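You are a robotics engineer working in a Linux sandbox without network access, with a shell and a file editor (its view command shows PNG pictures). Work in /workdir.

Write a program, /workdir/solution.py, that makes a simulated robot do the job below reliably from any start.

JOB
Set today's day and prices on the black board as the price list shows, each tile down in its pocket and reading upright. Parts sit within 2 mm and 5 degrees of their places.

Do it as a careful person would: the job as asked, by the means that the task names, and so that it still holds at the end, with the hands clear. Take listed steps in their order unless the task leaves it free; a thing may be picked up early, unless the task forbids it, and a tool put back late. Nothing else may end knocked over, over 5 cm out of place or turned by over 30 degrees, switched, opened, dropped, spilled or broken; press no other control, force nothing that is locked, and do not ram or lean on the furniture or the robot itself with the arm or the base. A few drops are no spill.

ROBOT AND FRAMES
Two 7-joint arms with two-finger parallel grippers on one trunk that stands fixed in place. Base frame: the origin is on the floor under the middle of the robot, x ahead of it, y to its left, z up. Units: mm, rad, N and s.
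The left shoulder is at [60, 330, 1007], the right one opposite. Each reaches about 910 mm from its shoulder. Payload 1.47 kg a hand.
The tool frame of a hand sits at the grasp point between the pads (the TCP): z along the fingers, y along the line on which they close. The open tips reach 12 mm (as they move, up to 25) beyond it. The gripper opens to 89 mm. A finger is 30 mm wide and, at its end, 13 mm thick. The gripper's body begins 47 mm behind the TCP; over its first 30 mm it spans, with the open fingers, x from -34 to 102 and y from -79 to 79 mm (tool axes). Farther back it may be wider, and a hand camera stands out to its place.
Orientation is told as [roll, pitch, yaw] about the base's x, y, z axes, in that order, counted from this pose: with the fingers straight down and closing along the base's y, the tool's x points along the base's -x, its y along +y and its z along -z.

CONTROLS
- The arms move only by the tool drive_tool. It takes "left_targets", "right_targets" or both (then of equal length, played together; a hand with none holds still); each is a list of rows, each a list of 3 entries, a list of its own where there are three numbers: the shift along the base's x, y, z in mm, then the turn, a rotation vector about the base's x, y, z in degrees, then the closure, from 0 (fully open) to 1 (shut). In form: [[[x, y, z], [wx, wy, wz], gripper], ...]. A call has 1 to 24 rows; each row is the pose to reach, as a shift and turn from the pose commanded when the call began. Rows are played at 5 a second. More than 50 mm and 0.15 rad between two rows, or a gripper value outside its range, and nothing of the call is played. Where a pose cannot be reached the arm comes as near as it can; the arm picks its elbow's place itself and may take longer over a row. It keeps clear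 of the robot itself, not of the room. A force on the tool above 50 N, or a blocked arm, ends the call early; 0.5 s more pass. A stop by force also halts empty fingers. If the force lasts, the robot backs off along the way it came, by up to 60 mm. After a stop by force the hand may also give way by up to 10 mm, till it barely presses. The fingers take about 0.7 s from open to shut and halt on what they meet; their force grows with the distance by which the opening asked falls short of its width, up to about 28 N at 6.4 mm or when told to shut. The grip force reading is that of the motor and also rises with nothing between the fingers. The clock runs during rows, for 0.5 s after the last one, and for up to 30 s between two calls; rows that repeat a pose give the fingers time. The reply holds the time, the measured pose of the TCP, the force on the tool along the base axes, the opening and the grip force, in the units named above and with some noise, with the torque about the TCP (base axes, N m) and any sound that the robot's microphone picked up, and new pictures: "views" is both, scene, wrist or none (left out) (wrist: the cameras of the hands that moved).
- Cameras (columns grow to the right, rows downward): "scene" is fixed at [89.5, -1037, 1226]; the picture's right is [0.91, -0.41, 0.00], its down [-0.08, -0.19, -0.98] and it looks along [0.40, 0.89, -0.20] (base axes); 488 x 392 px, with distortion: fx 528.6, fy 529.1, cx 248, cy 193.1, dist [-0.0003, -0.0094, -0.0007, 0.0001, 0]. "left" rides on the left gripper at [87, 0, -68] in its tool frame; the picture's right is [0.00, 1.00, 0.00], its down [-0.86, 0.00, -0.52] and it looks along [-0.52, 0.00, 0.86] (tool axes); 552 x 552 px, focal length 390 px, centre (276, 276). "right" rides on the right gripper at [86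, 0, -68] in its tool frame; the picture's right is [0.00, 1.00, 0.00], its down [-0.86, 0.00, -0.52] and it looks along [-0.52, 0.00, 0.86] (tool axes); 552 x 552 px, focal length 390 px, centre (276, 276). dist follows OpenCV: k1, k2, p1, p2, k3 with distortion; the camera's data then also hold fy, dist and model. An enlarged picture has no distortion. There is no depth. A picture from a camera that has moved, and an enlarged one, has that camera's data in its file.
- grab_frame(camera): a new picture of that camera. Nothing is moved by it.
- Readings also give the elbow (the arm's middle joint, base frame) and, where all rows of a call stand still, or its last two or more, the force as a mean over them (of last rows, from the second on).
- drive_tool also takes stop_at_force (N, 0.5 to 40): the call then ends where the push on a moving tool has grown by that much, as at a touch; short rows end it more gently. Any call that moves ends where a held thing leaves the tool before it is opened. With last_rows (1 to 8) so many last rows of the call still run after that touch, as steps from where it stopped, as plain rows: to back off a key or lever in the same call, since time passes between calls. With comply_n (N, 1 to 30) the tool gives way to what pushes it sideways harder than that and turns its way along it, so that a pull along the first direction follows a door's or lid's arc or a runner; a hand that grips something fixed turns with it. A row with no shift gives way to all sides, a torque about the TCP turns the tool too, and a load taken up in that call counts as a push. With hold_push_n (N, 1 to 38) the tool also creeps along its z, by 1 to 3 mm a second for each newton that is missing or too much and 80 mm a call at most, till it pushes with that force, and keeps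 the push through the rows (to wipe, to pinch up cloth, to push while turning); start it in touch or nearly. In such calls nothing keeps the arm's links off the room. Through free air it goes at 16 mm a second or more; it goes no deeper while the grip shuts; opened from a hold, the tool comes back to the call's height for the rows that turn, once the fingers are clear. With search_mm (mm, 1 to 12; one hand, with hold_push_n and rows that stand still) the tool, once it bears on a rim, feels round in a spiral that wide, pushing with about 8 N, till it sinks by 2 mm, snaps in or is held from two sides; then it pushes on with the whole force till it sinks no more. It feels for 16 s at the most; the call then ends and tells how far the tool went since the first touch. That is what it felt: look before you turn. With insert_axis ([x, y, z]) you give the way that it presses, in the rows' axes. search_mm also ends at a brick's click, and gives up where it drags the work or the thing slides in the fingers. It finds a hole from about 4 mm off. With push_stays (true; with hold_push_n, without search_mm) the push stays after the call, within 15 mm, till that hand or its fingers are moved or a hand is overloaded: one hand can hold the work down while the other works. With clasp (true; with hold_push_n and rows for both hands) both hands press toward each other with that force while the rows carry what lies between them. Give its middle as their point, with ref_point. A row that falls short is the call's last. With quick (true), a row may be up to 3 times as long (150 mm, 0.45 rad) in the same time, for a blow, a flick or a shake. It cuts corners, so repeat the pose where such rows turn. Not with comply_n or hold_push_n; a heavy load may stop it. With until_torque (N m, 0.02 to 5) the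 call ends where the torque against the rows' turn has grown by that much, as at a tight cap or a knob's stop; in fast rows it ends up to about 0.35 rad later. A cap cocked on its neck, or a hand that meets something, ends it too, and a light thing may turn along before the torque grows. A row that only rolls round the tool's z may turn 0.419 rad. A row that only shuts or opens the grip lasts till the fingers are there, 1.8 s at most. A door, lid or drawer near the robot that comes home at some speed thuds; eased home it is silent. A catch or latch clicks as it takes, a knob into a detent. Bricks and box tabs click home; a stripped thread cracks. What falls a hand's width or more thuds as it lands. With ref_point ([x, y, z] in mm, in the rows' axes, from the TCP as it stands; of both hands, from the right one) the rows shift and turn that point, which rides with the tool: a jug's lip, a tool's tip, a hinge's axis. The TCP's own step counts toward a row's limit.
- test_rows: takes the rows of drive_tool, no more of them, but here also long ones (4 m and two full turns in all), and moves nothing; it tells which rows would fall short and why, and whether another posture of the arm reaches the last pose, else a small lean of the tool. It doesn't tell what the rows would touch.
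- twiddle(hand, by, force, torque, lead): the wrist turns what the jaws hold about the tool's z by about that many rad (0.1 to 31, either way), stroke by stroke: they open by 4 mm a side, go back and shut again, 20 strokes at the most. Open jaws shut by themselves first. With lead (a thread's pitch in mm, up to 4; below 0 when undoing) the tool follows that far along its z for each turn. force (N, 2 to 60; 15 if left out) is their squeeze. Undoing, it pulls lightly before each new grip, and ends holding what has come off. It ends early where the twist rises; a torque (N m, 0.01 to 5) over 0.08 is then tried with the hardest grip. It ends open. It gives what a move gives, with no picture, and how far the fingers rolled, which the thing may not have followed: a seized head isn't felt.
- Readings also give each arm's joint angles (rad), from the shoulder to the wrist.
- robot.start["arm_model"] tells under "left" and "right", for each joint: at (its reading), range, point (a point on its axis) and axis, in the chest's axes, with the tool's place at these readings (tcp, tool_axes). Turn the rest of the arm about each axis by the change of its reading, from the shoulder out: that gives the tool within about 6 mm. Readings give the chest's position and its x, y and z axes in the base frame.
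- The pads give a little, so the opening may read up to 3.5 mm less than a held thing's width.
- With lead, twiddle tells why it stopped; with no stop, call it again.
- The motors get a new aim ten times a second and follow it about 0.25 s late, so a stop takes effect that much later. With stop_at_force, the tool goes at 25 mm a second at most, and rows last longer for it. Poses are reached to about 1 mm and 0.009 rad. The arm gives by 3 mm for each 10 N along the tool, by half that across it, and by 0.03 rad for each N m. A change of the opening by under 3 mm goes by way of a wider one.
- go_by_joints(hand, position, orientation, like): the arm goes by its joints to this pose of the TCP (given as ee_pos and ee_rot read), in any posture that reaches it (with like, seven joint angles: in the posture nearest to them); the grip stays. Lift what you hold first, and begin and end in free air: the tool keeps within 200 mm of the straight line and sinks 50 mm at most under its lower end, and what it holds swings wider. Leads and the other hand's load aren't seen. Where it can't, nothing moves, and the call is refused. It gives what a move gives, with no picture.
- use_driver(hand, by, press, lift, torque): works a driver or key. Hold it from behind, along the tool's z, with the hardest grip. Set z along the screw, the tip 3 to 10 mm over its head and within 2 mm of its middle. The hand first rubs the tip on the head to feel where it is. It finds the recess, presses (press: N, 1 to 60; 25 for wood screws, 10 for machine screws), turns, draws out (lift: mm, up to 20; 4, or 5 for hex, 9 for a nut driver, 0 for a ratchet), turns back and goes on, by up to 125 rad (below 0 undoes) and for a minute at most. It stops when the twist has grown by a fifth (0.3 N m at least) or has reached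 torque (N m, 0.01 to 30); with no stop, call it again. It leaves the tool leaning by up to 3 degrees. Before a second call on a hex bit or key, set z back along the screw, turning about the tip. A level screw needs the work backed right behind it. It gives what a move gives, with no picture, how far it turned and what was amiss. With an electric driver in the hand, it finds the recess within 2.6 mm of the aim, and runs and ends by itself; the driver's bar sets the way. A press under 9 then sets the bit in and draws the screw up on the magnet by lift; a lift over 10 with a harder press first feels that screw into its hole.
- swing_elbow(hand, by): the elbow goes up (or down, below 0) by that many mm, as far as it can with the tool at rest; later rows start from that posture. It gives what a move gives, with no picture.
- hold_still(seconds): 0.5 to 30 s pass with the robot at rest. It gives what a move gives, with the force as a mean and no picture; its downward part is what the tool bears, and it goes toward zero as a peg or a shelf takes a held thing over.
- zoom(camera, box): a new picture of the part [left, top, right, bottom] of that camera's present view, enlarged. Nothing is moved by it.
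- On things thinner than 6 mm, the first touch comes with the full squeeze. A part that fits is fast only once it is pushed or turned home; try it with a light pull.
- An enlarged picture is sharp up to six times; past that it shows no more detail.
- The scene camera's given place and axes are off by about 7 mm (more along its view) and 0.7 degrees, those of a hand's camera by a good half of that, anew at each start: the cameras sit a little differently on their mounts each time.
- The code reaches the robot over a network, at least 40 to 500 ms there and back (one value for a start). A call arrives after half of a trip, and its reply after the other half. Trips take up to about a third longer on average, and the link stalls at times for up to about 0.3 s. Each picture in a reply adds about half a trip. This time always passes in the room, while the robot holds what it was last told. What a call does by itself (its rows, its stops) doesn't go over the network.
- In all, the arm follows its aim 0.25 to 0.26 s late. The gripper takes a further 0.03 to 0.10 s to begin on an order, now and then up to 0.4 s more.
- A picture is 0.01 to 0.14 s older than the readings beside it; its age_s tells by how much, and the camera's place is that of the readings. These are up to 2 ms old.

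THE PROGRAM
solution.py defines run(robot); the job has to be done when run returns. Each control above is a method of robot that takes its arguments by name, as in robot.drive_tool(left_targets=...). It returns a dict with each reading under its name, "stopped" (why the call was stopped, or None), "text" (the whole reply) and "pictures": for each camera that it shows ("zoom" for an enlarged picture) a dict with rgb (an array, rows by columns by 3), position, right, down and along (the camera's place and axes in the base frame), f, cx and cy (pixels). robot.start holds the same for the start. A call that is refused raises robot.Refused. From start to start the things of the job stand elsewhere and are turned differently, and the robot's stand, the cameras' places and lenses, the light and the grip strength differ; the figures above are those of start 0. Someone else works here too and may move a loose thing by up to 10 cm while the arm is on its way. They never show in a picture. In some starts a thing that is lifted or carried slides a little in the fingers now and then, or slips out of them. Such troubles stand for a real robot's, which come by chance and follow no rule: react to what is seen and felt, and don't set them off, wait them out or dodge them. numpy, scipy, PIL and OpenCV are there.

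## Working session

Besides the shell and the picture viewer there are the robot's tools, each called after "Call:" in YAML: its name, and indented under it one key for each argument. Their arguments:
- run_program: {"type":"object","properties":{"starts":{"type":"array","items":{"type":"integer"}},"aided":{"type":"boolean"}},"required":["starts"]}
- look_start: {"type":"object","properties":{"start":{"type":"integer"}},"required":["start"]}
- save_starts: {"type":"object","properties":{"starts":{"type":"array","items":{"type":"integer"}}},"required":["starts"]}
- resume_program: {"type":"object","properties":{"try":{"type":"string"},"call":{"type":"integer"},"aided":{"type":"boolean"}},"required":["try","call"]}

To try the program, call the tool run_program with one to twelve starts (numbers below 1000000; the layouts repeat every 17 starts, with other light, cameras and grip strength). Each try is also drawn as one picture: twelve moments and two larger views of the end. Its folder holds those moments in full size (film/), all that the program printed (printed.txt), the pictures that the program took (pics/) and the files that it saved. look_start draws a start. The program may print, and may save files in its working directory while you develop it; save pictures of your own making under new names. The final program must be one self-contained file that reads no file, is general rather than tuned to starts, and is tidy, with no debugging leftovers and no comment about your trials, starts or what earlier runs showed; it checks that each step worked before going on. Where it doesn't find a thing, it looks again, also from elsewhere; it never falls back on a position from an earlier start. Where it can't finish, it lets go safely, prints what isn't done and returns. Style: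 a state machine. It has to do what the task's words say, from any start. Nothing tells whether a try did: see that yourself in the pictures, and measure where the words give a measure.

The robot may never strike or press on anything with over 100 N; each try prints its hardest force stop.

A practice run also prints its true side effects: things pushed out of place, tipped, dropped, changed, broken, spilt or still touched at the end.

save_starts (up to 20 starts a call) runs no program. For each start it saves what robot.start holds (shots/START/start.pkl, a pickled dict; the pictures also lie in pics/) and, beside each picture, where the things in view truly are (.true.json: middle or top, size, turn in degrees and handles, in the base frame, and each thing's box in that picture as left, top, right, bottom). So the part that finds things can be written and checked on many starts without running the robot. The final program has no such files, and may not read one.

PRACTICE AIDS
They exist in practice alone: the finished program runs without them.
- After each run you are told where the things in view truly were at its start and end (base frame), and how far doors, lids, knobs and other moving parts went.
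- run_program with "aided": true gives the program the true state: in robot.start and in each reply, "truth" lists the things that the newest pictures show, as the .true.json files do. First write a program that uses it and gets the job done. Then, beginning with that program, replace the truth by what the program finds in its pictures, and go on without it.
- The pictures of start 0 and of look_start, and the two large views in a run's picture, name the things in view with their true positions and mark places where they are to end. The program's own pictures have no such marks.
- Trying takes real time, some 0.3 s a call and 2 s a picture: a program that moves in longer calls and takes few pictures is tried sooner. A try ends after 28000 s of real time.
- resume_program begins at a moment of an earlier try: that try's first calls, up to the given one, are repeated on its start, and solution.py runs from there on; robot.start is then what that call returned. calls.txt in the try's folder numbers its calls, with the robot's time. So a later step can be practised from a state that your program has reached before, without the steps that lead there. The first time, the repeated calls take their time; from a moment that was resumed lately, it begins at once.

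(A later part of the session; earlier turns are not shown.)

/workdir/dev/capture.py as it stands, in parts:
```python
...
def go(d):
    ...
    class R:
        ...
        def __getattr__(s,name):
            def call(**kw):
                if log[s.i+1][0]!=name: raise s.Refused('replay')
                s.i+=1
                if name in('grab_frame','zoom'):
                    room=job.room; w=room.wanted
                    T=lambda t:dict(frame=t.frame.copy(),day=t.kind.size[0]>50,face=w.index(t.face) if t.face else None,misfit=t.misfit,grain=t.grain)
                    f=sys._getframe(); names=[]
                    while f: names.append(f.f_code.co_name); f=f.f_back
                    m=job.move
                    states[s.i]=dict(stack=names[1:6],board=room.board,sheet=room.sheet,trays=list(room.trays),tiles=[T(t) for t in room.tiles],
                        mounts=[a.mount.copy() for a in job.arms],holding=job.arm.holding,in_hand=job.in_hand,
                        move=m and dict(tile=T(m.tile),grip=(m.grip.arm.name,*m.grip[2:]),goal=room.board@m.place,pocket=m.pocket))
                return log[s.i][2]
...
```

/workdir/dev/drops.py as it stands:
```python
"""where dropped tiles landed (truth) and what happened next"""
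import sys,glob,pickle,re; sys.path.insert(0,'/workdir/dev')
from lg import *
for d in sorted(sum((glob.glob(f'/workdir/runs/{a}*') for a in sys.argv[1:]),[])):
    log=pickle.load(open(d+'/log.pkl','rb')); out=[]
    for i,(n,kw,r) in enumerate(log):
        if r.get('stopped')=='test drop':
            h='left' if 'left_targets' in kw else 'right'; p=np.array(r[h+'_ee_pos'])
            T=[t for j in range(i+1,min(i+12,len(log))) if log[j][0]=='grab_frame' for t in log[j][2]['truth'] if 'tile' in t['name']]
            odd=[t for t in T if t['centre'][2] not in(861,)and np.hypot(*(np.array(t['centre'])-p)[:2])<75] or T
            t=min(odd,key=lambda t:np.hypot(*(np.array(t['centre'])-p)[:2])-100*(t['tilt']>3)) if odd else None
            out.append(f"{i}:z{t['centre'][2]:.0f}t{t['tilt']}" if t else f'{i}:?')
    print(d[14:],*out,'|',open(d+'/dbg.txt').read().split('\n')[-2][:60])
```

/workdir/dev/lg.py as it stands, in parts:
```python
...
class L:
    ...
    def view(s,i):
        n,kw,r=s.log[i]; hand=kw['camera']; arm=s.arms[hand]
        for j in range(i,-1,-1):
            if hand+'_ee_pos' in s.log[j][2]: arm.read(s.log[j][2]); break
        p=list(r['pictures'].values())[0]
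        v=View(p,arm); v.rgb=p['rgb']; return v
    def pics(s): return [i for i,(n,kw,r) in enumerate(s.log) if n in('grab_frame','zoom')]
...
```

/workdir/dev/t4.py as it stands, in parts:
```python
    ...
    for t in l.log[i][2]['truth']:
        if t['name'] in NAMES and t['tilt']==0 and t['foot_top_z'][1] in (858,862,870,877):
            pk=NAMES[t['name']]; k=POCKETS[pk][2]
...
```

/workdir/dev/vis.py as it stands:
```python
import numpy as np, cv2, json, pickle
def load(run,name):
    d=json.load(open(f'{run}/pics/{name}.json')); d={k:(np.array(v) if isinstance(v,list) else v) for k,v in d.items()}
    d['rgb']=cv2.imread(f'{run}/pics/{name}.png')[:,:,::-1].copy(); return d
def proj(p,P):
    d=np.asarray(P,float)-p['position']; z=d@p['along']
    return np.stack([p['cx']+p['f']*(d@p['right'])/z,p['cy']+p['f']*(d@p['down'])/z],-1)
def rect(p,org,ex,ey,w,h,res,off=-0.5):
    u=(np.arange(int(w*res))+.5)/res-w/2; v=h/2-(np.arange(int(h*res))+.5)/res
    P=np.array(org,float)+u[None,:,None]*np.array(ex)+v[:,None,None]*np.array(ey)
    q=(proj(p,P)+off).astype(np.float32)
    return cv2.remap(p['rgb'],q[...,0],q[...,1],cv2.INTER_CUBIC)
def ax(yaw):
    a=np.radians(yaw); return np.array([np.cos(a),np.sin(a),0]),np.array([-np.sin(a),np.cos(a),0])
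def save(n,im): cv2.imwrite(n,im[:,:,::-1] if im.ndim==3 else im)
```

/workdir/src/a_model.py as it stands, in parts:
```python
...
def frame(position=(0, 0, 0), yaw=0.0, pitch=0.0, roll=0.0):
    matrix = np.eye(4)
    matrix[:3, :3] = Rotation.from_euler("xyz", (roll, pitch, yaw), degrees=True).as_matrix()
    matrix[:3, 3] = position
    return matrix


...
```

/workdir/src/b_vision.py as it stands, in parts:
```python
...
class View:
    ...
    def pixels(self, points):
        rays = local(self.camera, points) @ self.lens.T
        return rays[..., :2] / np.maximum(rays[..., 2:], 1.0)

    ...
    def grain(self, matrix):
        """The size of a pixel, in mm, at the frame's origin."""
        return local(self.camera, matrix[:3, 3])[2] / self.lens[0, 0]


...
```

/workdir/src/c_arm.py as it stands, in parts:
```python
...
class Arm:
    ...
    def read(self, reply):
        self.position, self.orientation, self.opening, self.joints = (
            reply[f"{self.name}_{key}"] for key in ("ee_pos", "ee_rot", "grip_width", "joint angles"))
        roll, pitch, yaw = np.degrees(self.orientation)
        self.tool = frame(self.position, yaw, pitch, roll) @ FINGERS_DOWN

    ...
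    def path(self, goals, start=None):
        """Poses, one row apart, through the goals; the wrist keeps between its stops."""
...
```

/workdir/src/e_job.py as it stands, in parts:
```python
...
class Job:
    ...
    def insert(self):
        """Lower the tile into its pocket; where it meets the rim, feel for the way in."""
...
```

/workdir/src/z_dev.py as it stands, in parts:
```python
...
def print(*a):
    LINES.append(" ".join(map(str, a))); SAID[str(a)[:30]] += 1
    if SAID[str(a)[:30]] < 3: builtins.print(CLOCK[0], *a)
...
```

Call:
run_program:
  starts: [22,29,33,34,35,36]
  aided: true

```text
start 22: the program ran to its end; ended at 1093 s after 457 calls; force stops 0; side effects: none; picture: runs/015_start22/film.png
truly, at the start (base frame, mm): black price board middle [635.0, -33.0, 849.0], turned -93.0 degrees; tuesday tile middle [643.0, 320.0, 853.0], turned -84.0 degrees; number one tile middle [570.0, 273.0, 853.0], turned -102.0 degrees; number four tile middle [717.0, -387.0, 853.0], turned -70.0 degrees; number five tile middle [610.0, -521.0, 849.0], turned -75.0 degrees; number two tile middle [794.0, 239.0, 849.0], turned 170.0 degrees; number three tile middle [487.0, -239.0, 849.0], turned -39.0 degrees; number seven tile middle [476.0, 287.0, 849.0], turned -12.0 degrees; number two tile middle [827.0, -372.0, 849.0], turned -121.0 degrees; number five tile middle [645.0, 246.0, 853.0], turned 6.0 degrees; number four tile middle [631.0, -267.0, 853.0], turned 58.0 degrees; number eight tile middle [565.0, 201.0, 853.0], turned -6.0 degrees; friday tile middle [570.0, -347.0, 853.0], turned -79.0 degrees
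truly, at the end (base frame, mm): black price board middle [635.0, -33.0, 849.0], turned -93.0 degrees; tuesday tile middle [719.0, -115.0, 861.0], turned -93.0 degrees; number one tile middle [666.0, -33.0, 861.0], turned -93.0 degrees; number four tile middle [663.0, -80.0, 861.0], turned -93.0 degrees; number five tile middle [663.0, -249.0, 859.0], turned -151.0 degrees; number two tile middle [554.0, -28.0, 861.0], turned -93.0 degrees; number three tile middle [608.0, -77.0, 861.0], turned -93.0 degrees; number seven tile middle [605.0, -124.0, 861.0], turned -92.0 degrees; number two tile middle [610.0, -29.0, 861.0], turned -93.0 degrees; number five tile middle [552.0, -73.0, 861.0], turned -93.0 degrees; number four tile middle [569.0, -206.0, 856.0], turned 0.0 degrees; friday tile middle [570.0, -347.0, 853.0], turned -79.0 degrees; number six tile middle [640.0, -391.0, 853.0], turned -80.0 degrees; grey parts tray middle [642.0, -345.0, 846.0], turned -90.0 degrees; green parts tray middle [642.0, 275.0, 846.0], turned -90.0 degrees; number eight tile middle [565.0, 201.0, 853.0], turned -6.0 degrees
48 The fingers closed to 0.0 mm, not on the tile's sides.
65 CARRY: the tile slipped out of the fingers
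93 CARRY: the tile slipped out of the fingers
121 The fingers met something on their way down.
144 The fingers met something on their way down.
455 Giving up: SURVEY was tried too often.
457 Not done: digit 3 of price 1, digit 3 of price 3

start 29: the program ran to its end; ended at 878 s after 371 calls; force stops 0; side effects: none; picture: runs/015_start29/film.png
truly, at the start (base frame, mm): black price board middle [624.0, 87.0, 849.0], turned -90.0 degrees; tuesday tile middle [697.0, 447.0, 853.0], turned -17.0 degrees; number one tile middle [490.0, 370.0, 849.0], turned -21.0 degrees; number four tile middle [824.0, -305.0, 849.0], turned 124.0 degrees; number five tile middle [488.0, -357.0, 849.0], turned 159.0 degrees; number two tile middle [818.0, 346.0, 849.0], turned -115.0 degrees; number three tile middle [562.0, -170.0, 853.0], turned 54.0 degrees; number seven tile middle [632.0, 528.0, 849.0], turned 96.0 degrees; number two tile middle [709.0, -243.0, 853.0], turned 36.0 degrees; number five tile middle [625.0, 339.0, 853.0], turned -79.0 degrees; number four tile middle [653.0, -400.0, 849.0], turned -9.0 degrees; friday tile middle [570.0, -247.0, 853.0], turned -79.0 degrees; number eight tile middle [565.0, 301.0, 853.0], turned -6.0 degrees; number six tile middle [640.0, -291.0, 853.0], turned -80.0 degrees; grey parts tray middle [642.0, -245.0, 846.0], turned -90.0 degrees
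truly, at the end (base frame, mm): black price board middle [624.0, 87.0, 849.0], turned -90.0 degrees; tuesday tile middle [711.0, 10.0, 861.0], turned -90.0 degrees; number one tile middle [654.0, 89.0, 861.0], turned -90.0 degrees; number four tile middle [542.0, -6.0, 861.0], turned -90.0 degrees; number five tile middle [654.0, -5.0, 861.0], turned -90.0 degrees; number two tile middle [597.0, 89.0, 861.0], turned -89.0 degrees; number three tile middle [598.0, 42.0, 861.0], turned -90.0 degrees; number seven tile middle [617.0, 302.0, 853.0], turned -26.0 degrees; number two tile middle [541.0, 89.0, 861.0], turned -90.0 degrees; number five tile middle [542.0, 41.0, 861.0], turned -89.0 degrees; number four tile middle [561.0, -81.0, 849.0], turned 98.0 degrees; green parts tray middle [642.0, 375.0, 846.0], turned -90.0 degrees; friday tile middle [570.0, -247.0, 853.0], turned -79.0 degrees; number six tile middle [640.0, -291.0, 853.0], turned -80.0 degrees; number zero tile middle [717.0, 333.0, 853.0], turned -75.0 degrees; grey parts tray middle [642.0, -245.0, 846.0], turned -90.0 degrees
53 CARRY: the tile slipped out of the fingers
68 CARRY: the tile slipped out of the fingers
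369 Giving up: SURVEY was tried too often.
371 Not done: digit 2 of price 1, digit 3 of price 2

start 33: the program ran to its end; ended at 1171 s after 483 calls; force stops 0; side effects: none; picture: runs/015_start33/film.png
truly, at the start (base frame, mm): black price board middle [611.0, 35.0, 849.0], turned -86.0 degrees; tuesday tile middle [490.0, 351.0, 849.0], turned 90.0 degrees; number one tile middle [674.0, 531.0, 849.0], turned -74.0 degrees; number four tile middle [730.0, -373.0, 853.0], turned 97.0 degrees; number five tile middle [550.0, -148.0, 849.0], turned 95.0 degrees; number two tile middle [814.0, 415.0, 849.0], turned 46.0 degrees; number three tile middle [486.0, -152.0, 849.0], turned -167.0 degrees; number seven tile middle [626.0, 251.0, 853.0], turned -77.0 degrees; number two tile middle [741.0, -235.0, 853.0], turned 89.0 degrees; number five tile middle [583.0, 350.0, 853.0], turned 129.0 degrees; number four tile middle [644.0, -285.0, 853.0], turned 159.0 degrees; number eight tile middle [565.0, 251.0, 853.0], turned -6.0 degrees; friday tile middle [570.0, -297.0, 853.0], turned -79.0 degrees; green parts tray middle [642.0, 325.0, 846.0], turned -90.0 degrees
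truly, at the end (base frame, mm): black price board middle [611.0, 35.0, 849.0], turned -86.0 degrees; tuesday tile middle [704.0, -37.0, 861.0], turned -86.0 degrees; number one tile middle [641.0, 39.0, 861.0], turned -86.0 degrees; number four tile middle [644.0, -8.0, 861.0], turned -86.0 degrees; number five tile middle [533.0, -17.0, 861.0], turned -86.0 degrees; number two tile middle [585.0, 34.0, 861.0], turned -86.0 degrees; number three tile middle [546.0, -151.0, 860.0], turned -171.0 degrees; number seven tile middle [592.0, -60.0, 861.0], turned -86.0 degrees; number two tile middle [529.0, 30.0, 861.0], turned -86.0 degrees; number five tile middle [647.0, -54.0, 861.0], turned -86.0 degrees; number four tile middle [536.0, -64.0, 861.0], turned -86.0 degrees; number six tile middle [640.0, -341.0, 853.0], turned -80.0 degrees; green parts tray middle [642.0, 325.0, 846.0], turned -90.0 degrees; grey parts tray middle [642.0, -295.0, 846.0], turned -90.0 degrees; number zero tile middle [716.0, 280.0, 853.0], turned -76.0 degrees
80 CARRY: the tile slipped out of the fingers
122 CARRY: the tile slipped out of the fingers
481 Giving up: SURVEY was tried too often.
483 Not done: digit 2 of price 2

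start 34: the program ran to its end; ended at 1113 s after 408 calls; force stops 0; side effects: none; picture: runs/015_start34/film.png
truly, at the start (base frame, mm): black price board middle [646.0, 113.0, 849.0], turned -87.0 degrees; tuesday tile middle [643.0, 470.0, 853.0], turned -84.0 degrees; number one tile middle [479.0, 324.0, 849.0], turned 164.0 degrees; number four tile middle [708.0, -162.0, 853.0], turned -160.0 degrees; number five tile middle [482.0, -203.0, 849.0], turned -100.0 degrees; number two tile middle [820.0, 363.0, 849.0], turned 80.0 degrees; number three tile middle [702.0, -292.0, 853.0], turned -82.0 degrees; number seven tile middle [547.0, 414.0, 853.0], turned -119.0 degrees; number two tile middle [880.0, -185.0, 849.0], turned -9.0 degrees; number five tile middle [652.0, 606.0, 849.0], turned 40.0 degrees; number four tile middle [630.0, -102.0, 853.0], turned -155.0 degrees; friday tile middle [570.0, -197.0, 853.0], turned -79.0 degrees; number six tile middle [640.0, -241.0, 853.0], turned -80.0 degrees; number eight tile middle [565.0, 351.0, 853.0], turned -6.0 degrees; grey parts tray middle [642.0, -195.0, 846.0], turned -90.0 degrees
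truly, at the end (base frame, mm): black price board middle [646.0, 113.0, 849.0], turned -87.0 degrees; tuesday tile middle [736.0, 39.0, 861.0], turned -87.0 degrees; number one tile middle [676.0, 116.0, 861.0], turned -87.0 degrees; number four tile middle [569.0, 16.0, 861.0], turned -87.0 degrees; number five tile middle [681.0, 22.0, 861.0], turned -87.0 degrees; number two tile middle [564.0, 111.0, 861.0], turned -87.0 degrees; number three tile middle [621.0, 66.0, 861.0], turned -87.0 degrees; number seven tile middle [624.0, 19.0, 861.0], turned -87.0 degrees; number two tile middle [620.0, 113.0, 861.0], turned -87.0 degrees; number five tile middle [565.0, 63.0, 861.0], turned -87.0 degrees; number four tile middle [678.0, 69.0, 861.0], turned -87.0 degrees; number eight tile middle [567.0, 350.0, 853.0], turned -6.0 degrees; green parts tray middle [643.0, 425.0, 846.0], turned -90.0 degrees; grey parts tray middle [642.0, -195.0, 846.0], turned -90.0 degrees
67 CARRY: the tile slipped out of the fingers
107 The fingers closed to 0.0 mm, not on the tile's sides.
124 CARRY: the tile slipped out of the fingers
206 The fingers closed to 0.0 mm, not on the tile's sides.
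408 The day and all prices are set.

start 35: the program ran to its end; ended at 1182 s after 475 calls; force stops 0; side effects: none; picture: runs/015_start35/film.png
truly, at the start (base frame, mm): black price board middle [661.0, -32.0, 849.0], turned -94.0 degrees; tuesday tile middle [685.0, 378.0, 853.0], turned -176.0 degrees; number one tile middle [622.0, 298.0, 853.0], turned 179.0 degrees; number four tile middle [770.0, -420.0, 853.0], turned -173.0 degrees; number five tile middle [679.0, -324.0, 853.0], turned -137.0 degrees; number two tile middle [782.0, 176.0, 853.0], turned 175.0 degrees; number three tile middle [558.0, -487.0, 849.0], turned 53.0 degrees; number seven tile middle [690.0, 229.0, 853.0], turned 82.0 degrees; number two tile middle [761.0, -334.0, 853.0], turned -81.0 degrees; number five tile middle [540.0, 278.0, 849.0], turned 0.0 degrees; number four tile middle [755.0, -272.0, 853.0], turned 6.0 degrees; friday tile middle [620.0, -347.0, 853.0], turned -79.0 degrees; number six tile middle [690.0, -391.0, 853.0], turned -80.0 degrees; grey parts tray middle [692.0, -345.0, 846.0], turned -90.0 degrees
truly, at the end (base frame, mm): black price board middle [661.0, -32.0, 849.0], turned -94.0 degrees; tuesday tile middle [742.0, -117.0, 861.0], turned -94.0 degrees; number one tile middle [692.0, -32.0, 861.0], turned -95.0 degrees; number four tile middle [573.0, -118.0, 861.0], turned -94.0 degrees; number five tile middle [576.0, -70.0, 861.0], turned -95.0 degrees; number two tile middle [580.0, -24.0, 861.0], turned -94.0 degrees; number three tile middle [590.0, -343.0, 864.0], turned 85.0 degrees; number seven tile middle [629.0, -122.0, 861.0], turned -94.0 degrees; number two tile middle [636.0, -28.0,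 861.0], turned -94.0 degrees; number five tile middle [684.0, -127.0, 861.0], turned -95.0 degrees; number four tile middle [688.0, -80.0, 861.0], turned -95.0 degrees; friday tile middle [628.0, -347.0, 853.0], turned -83.0 degrees; number six tile middle [690.0, -391.0, 853.0], turned -80.0 degrees; grey parts tray middle [692.0, -345.0, 846.0], turned -90.0 degrees; green parts tray middle [692.0, 275.0, 846.0], turned -90.0 degrees
56 CARRY: the tile slipped out of the fingers
81 CARRY: the tile slipped out of the fingers
473 Giving up: SURVEY was tried too often.
475 Not done: digit 2 of price 2

start 36: the program ran to its end; ended at 1246 s after 485 calls; force stops 0; side effects: none; picture: runs/015_start36/film.png
truly, at the start (base frame, mm): black price board middle [597.0, 28.0, 849.0], turned 88.0 degrees; tuesday tile middle [677.0, 480.0, 849.0], turned 26.0 degrees; number one tile middle [548.0, 510.0, 849.0], turned -21.0 degrees; number four tile middle [815.0, -292.0, 849.0], turned 86.0 degrees; number five tile middle [481.0, -423.0, 849.0], turned 143.0 degrees; number two tile middle [742.0, 385.0, 853.0], turned -13.0 degrees; number three tile middle [686.0, -199.0, 853.0], turned 81.0 degrees; number seven tile middle [618.0, 262.0, 853.0], turned 40.0 degrees; number two tile middle [882.0, -289.0, 849.0], turned -164.0 degrees; number five tile middle [602.0, 353.0, 853.0], turned 65.0 degrees; number four tile middle [702.0, -401.0, 853.0], turned 75.0 degrees; number eight tile middle [565.0, 251.0, 853.0], turned -6.0 degrees; friday tile middle [562.0, -302.0, 853.0], turned -79.0 degrees; green parts tray middle [642.0, 325.0, 846.0], turned -90.0 degrees
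truly, at the end (base frame, mm): black price board middle [597.0, 28.0, 849.0], turned 88.0 degrees; tuesday tile middle [513.0, 109.0, 861.0], turned 88.0 degrees; number one tile middle [567.0, 27.0, 861.0], turned 88.0 degrees; number four tile middle [682.0, 116.0, 861.0], turned 88.0 degrees; number five tile middle [681.0, 70.0, 861.0], turned 88.0 degrees; number two tile middle [622.0, 24.0, 861.0], turned 87.0 degrees; number three tile middle [624.0, 72.0, 861.0], turned 88.0 degrees; number seven tile middle [626.0, 118.0, 861.0], turned 88.0 degrees; number two tile middle [678.0, 23.0, 861.0], turned 88.0 degrees; number five tile middle [571.0, 121.0, 861.0], turned 88.0 degrees; number four tile middle [568.0, 73.0, 861.0], turned 88.0 degrees; friday tile middle [563.0, -302.0, 853.0], turned -79.0 degrees; number six tile middle [633.0, -345.0, 853.0], turned -80.0 degrees; number eight tile middle [565.0, 251.0, 853.0], turned -6.0 degrees; green parts tray middle [642.0, 325.0, 846.0], turned -90.0 degrees; grey parts tray middle [635.0, -299.0, 846.0], turned -90.0 degrees
52 CARRY: the tile slipped out of the fingers
80 CARRY: the tile slipped out of the fingers
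485 The day and all prices are set.
```

```bash
cd /workdir; python3 dev/drops.py 015; cat > /tmp/lost.py <<'E'
import sys,glob,pickle,re; sys.path.insert(0,'/workdir/dev')
from lg import *
ims=[]
for run,xy in (('015_start22',(663,-249)),('015_start22',(569,-206)),('015_start29',(617,302)),('015_start29',(561,-81)),('015_start33',(546,-151)),('015_start35',(590,-343))):
    s=L(run); c=[]
    for i in s.pics():
        if s.log[i][0]!='grab_frame': continue
        for t in s.log[i][2]['truth']:
            if 'tile' in t['name'] and np.hypot(*np.subtract(t['centre'][:2],xy))<2: c.append((i,t))
    print(run,[i for i,_ in c][:12],c[0][1]['name'],c[0][1]['centre'],c[0][1]['tilt'],c[0][1]['foot_top_z'])
    col=[]
    for i,t in c[:3]:
        v=s.view(i); p=v.pixels(np.array(t['centre'])); r=int(55/v.grain(frame(t['centre'])))
        a=cv2.resize(cv2.getRectSubPix(v.rgb,(2*r,2*r),tuple(map(float,p))),(220,220)); cv2.putText(a,f"{run[9:]}:{i} t{t['tilt']}",(2,14),0,.5,(255,255,0),1); col.append(a)
    while len(col)<3: col.append(col[0]*0)
    ims.append(np.vstack(col))
save('/tmp/a.png',np.hstack(ims))
E
python3 /tmp/lost.py
```

```text
015_start22 65:z868t0 93:z853t0 109:z849t0 132:z859t90 185:z868t0 215:z859t90 230:z856t157 260:z853t0 | Not done: digit 3 of price 1, digit 3 of price 3
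015_start29 53:z853t0 68:z868t0 108:z853t180 136:z849t180 164:z849t180 207:z868t0 | Not done: digit 2 of price 1, digit 3 of price 2
015_start33 80:z849t0 122:z868t0 165:z860t90 186:z868t0 201:z864t11 231:z861t0 263:z857t44 312:z853t0 | Not done: digit 2 of price 2
015_start34 67:z868t0 124:z868t0 154:z861t0 169:z861t0 242:z857t25 291:z868t0 320:z853t0 336:z857t14 | The day and all prices are set.
015_start35 56:z853t0 81:z849t0 96:z868t0 124:z868t0 154:z864t90 182:z865t19 249:z857t22 264:z856t19 | Not done: digit 2 of price 2
015_start36 52:z868t0 80:z867t9 95:z868t0 119:z868t0 166:z868t0 193:z878t29 225:z868t0 270:z861t54 | The day and all prices are set.
015_start22 [135, 137, 139, 143, 147, 151, 156, 161, 166, 171, 176, 180] number five tile [663.0, -249.0, 859.0] 90 [844.0, 874.0]
015_start22 [233, 235, 237, 242, 247, 251, 255, 263, 265, 267, 270, 275] number four tile [569.0, -206.0, 856.0] 157 [840.0, 872.0]
015_start29 [111, 113, 115, 118, 123, 127, 131, 139, 141, 143, 146, 151] number seven tile [617.0, 302.0, 853.0] 180 [844.0, 862.0]
015_start29 [139, 141, 143, 146, 151, 155, 159, 167, 169, 171, 174, 179] number four tile [561.0, -81.0, 849.0] 180 [840.0, 858.0]
015_start33 [170, 173, 175, 181, 189, 191, 193, 196, 206, 208, 210, 214] number three tile [546.0, -151.0, 860.0] 90 [840.0, 880.0]
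015_start35 [157, 159, 161, 164, 169, 174, 177, 185, 187, 189, 192, 197] number three tile [590.0, -343.0, 864.0] 90 [844.0, 884.0]
```

View /tmp/a.png

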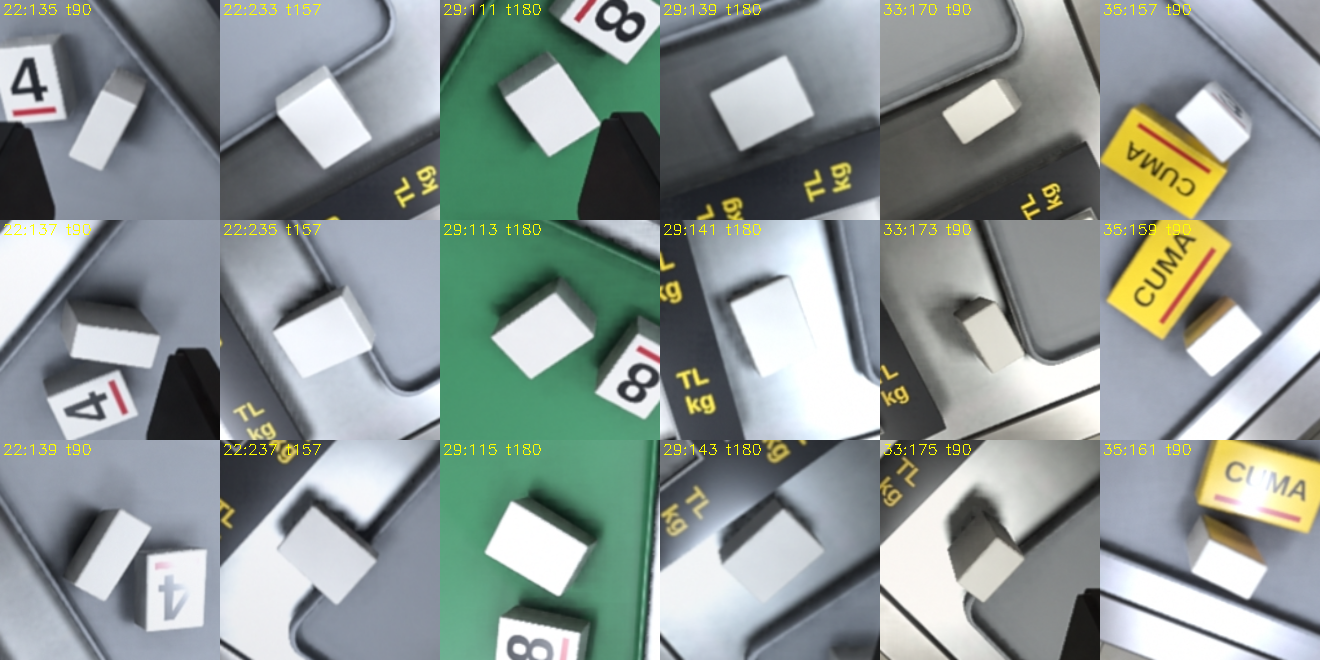

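```bash
cd /workdir; python3 - <<'E'
s=open('dev/capture.py').read()
s=s.replace("                s.i+=1\n","                s.i+=1\n                if s.i+1<len(log) and log[s.i+1][2].get('stopped')=='test drop': s.i+=1\n").replace("names[1:6]","names[1:8]")
open('dev/capture.py','w').write(s)
E
(python3 dev/capture.py 015_start22 015_start29 015_start33 &  python3 dev/capture.py 015_start34 015_start35 015_start36; wait) 2>&1 | tail
```

```text
Still running in the background as job /tmp/bash_jobs.1000/454c95e0000f (pid 4758).
```

```bash
cd /workdir; cat /tmp/bash_jobs.1000/454c95e0000f/rc; tail -20 /tmp/bash_jobs.1000/454c95e0000f/stdout; ls; ls dev; wc -l src/*.py
```

```text
dev
pics
runs
shots
solution.py
src
start0
base.py
build.sh
capture.py
drops.py
ed.py
f7.pkl
he0.pkl
jl.py
lg.py
m.png
m2.png
mont.py
montage.py
odd.sh
offl.py
pp.py
r.png
recog.py
scenes0.png
scenes1.png
scenes2.png
slip.py
src_v1
t1.py
t10.py
t11.py
t12.py
t2.py
t3.py
t4.py
t5.py
t6.py
t7.py
t8.py
t9.py
vis.py
  186 src/a_model.py
  418 src/b_vision.py
  196 src/c_arm.py
  394 src/d_room.py
  488 src/e_job.py
   59 src/z_dev.py
 1741 totalcat: /tmp/bash_jobs.1000/454c95e0000f/rc: No such file or directory
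```

```bash
cd /workdir; cat src/a_model.py
```

```text
"""Set the day and the prices on the black pocket board as the price list shows.

The hand cameras are calibrated on the board's pocket outlines.  The tiles pictured
on the price list are cut out and serve as the templates by which the real tiles are
recognised and measured, on the counter and in the fingers.  A state machine (Job)
then moves one tile at a time and checks every step by picture, grip width or touch.

Units are mm, degrees and N.  A frame is a 4 x 4 matrix in the base frame.  The frame
of a printed thing lies in the middle of its face, x to the right and y up as it reads.
"""
import itertools
from collections import Counter
from contextlib import suppress
from dataclasses import dataclass, field
from enum import Enum, auto
from functools import lru_cache
from typing import NamedTuple

import cv2
import numpy as np
from scipy.ndimage import gaussian_filter, gaussian_filter1d, gaussian_gradient_magnitude
from scipy.optimize import least_squares
from scipy.spatial.transform import Rotation


# ------------------------------------------------------------------ shapes of the things

class Kind(NamedTuple):
    """A sort of tile."""
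    size: tuple         # width and height of its face
    bar: tuple          # length, thickness and y of its red underline
    listed: float       # how much larger the list prints its lettering


DIGIT = Kind((30.0, 40.0), (21.4, 3.3, -13.55), 1.135)
DAY = Kind((56.0, 34.0), (42.2, 2.5, -11.33), 1.11)
TILE_THICKNESS = 18.0

BOARD_SIZE = (280.0, 235.0)
BOARD_THICKNESS = 19.0
BAND_HEIGHT = 58.0                  # the red band along the board's top
POCKETS = [(78.0, 86.5, DAY)] + [(x, y, DIGIT) for y in (29.5, -26.5, -82.5)
                                 for x in (-2.0, 45.0, 92.0)]
POCKET_NAMES = ["the day"] + [f"digit {digit} of price {price}" for price in "123" for digit in "123"]
POCKET_DEPTH = 7.0
OUTLINE_EXCESS = 2.55               # a pocket's light outline, over the size of its tile
BLANK_SPOTS = [(x, y) for x in (-100.0, -70.0) for y in (-80.0, -35.0, 10.0)]

LIST_SCALE = 1.05                   # the list pictures the board at this scale
LIST_SLOPE = 60.0
LIST_WIDTH = 420.0
LIST_BELOW, LIST_ABOVE = 142.0, 166.0       # panel below and above the picture's middle
LIST_BOX = ((-LIST_WIDTH / 2, LIST_WIDTH / 2), (22 - LIST_BELOW, LIST_ABOVE), (-1, 0))

TRAY_SIZE = (250.0, 260.0)
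TRAY_RIM, TRAY_FLOOR, RIM_WIDTH = 12.0, 4.0, 7.0
USUAL_COUNTER = 840.0               # where the search for the counter's height begins

FULL_OPENING = 88.7


def tip_depth(opening):
    """How far the finger tips reach beyond the TCP; they swing back as they open."""
    return float(np.interp(opening, (0, 30, 36, 46, 62, 75, 89),
                           (24.3, 24.8, 24.5, 23.6, 20.8, 17.3, 12.1)))


def finger_boxes(opening):
    """Pads, pad carriers and links as (x, y, z) ranges in the tool frame."""
    half, tip = opening / 2, tip_depth(opening)
    boxes = [((-15, 15), (half, half + 13), (tip - 42, tip)),
             ((-12, 12), (half - 4, half + 34), (tip - 72, tip - 42))]
    return boxes + [(x, (-y[1], -y[0]), z) for x, y, z in boxes]


BODY_BOXES = [((-32, 32), (-52, 52), (-150, -47)),      # housing
              ((-9, 9), (-88, 88), (-95, -50)),         # outer links
              ((-57, -30), (-18, 18), (-130, -83)),     # plug
              ((30, 112), (-16, 16), (-130, -66)),      # camera and bracket
              ((-48, 48), (-48, 48), (-250, -150))]     # wrist


def box_points(box, step):
    """Points on the surface of a box."""
    axes = [np.linspace(a, b, int(np.ceil((b - a) / step)) + 1) for a, b in box]
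    points = np.stack(np.meshgrid(*axes), -1).reshape(-1, 3)
    return points[np.isclose(points[..., None], np.array(box)).any((1, 2))]


@lru_cache(maxsize=None)
def hand_points(opening):
    """Points on the fingers and points on the rest of the hand, in the tool frame."""
    return (np.vstack([box_points(box, 6) for box in finger_boxes(opening)]),
            np.vstack([box_points(box, 14) for box in BODY_BOXES]))


def tile_box(kind):
    width, height = kind.size
    return (-width / 2, width / 2), (-height / 2, height / 2), (-TILE_THICKNESS, 0)


@lru_cache(maxsize=None)
def tile_points(kind):
    return box_points(tile_box(kind), 9)


# ------------------------------------------------------------------------------ geometry

def frame(position=(0, 0, 0), yaw=0.0, pitch=0.0, roll=0.0):
    matrix = np.eye(4)
    matrix[:3, :3] = Rotation.from_euler("xyz", (roll, pitch, yaw), degrees=True).as_matrix()
    matrix[:3, 3] = position
    return matrix


def nudged(matrix, twist):
    """The frame shifted and turned in its own axes by (x, y, z, rotation vector)."""
    step = np.eye(4)
    step[:3, :3] = cv2.Rodrigues(np.radians(np.asarray(twist[3:], float)))[0]
    step[:3, 3] = twist[:3]
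    return matrix @ step


def placed(matrix, points):
    """Points given in a frame (with or without z), in the base frame."""
    points = np.asarray(points, float)
    return points @ matrix[:3, :points.shape[-1]].T + matrix[:3, 3]


def local(matrix, points):
    return (np.asarray(points, float) - matrix[:3, 3]) @ matrix[:3, :3]


def relative(outer, inner):
    return np.linalg.solve(outer, inner)


def yaw_of(matrix):
    return float(np.degrees(np.arctan2(matrix[1, 0], matrix[0, 0])))


def tilt_of(matrix):
    return float(np.degrees(np.arccos(np.clip(matrix[2, 2], -1, 1))))


def wrapped(angle):
    return (angle + 180) % 360 - 180


def flat_distance(a, b):
    return float(np.hypot(*(a[:2, 3] - b[:2, 3])))


def within(outer, size, inner):
    """Whether a frame's origin lies over a rectangle of that size round another's."""
    return bool((abs(local(outer, inner[:3, 3])[:2]) < np.divide(size, 2)).all())


FINGERS_DOWN = np.diag([-1.0, 1.0, -1.0, 1.0])
SHIFTS, TURNS = np.eye(6)[:3], np.eye(6)[3:]
SLIDING = np.array([*SHIFTS[:2], TURNS[2]])     # the freedoms of a thing on a known level
LEVEL = np.array([*SHIFTS, TURNS[2]])           # ... on an unknown level
FREE = np.eye(6)


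class Pose(NamedTuple):
    """A tool pose whose closing line is level.  A positive lean lifts the camera."""
    x: float
    y: float
    z: float
    heading: float
    lean: float = 0.0

    @classmethod
    def of(cls, tool):
        heading = np.degrees(np.arctan2(-tool[0, 1], tool[1, 1]))
        return cls(*tool[:3, 3], heading, np.degrees(np.arctan2(tool[2, 0], -tool[2, 2])))

    @property
    def tool(self):
        return frame(self[:3], self.heading, self.lean) @ FINGERS_DOWN

    def raised(self, by):
        return self._replace(z=self.z + by)
```

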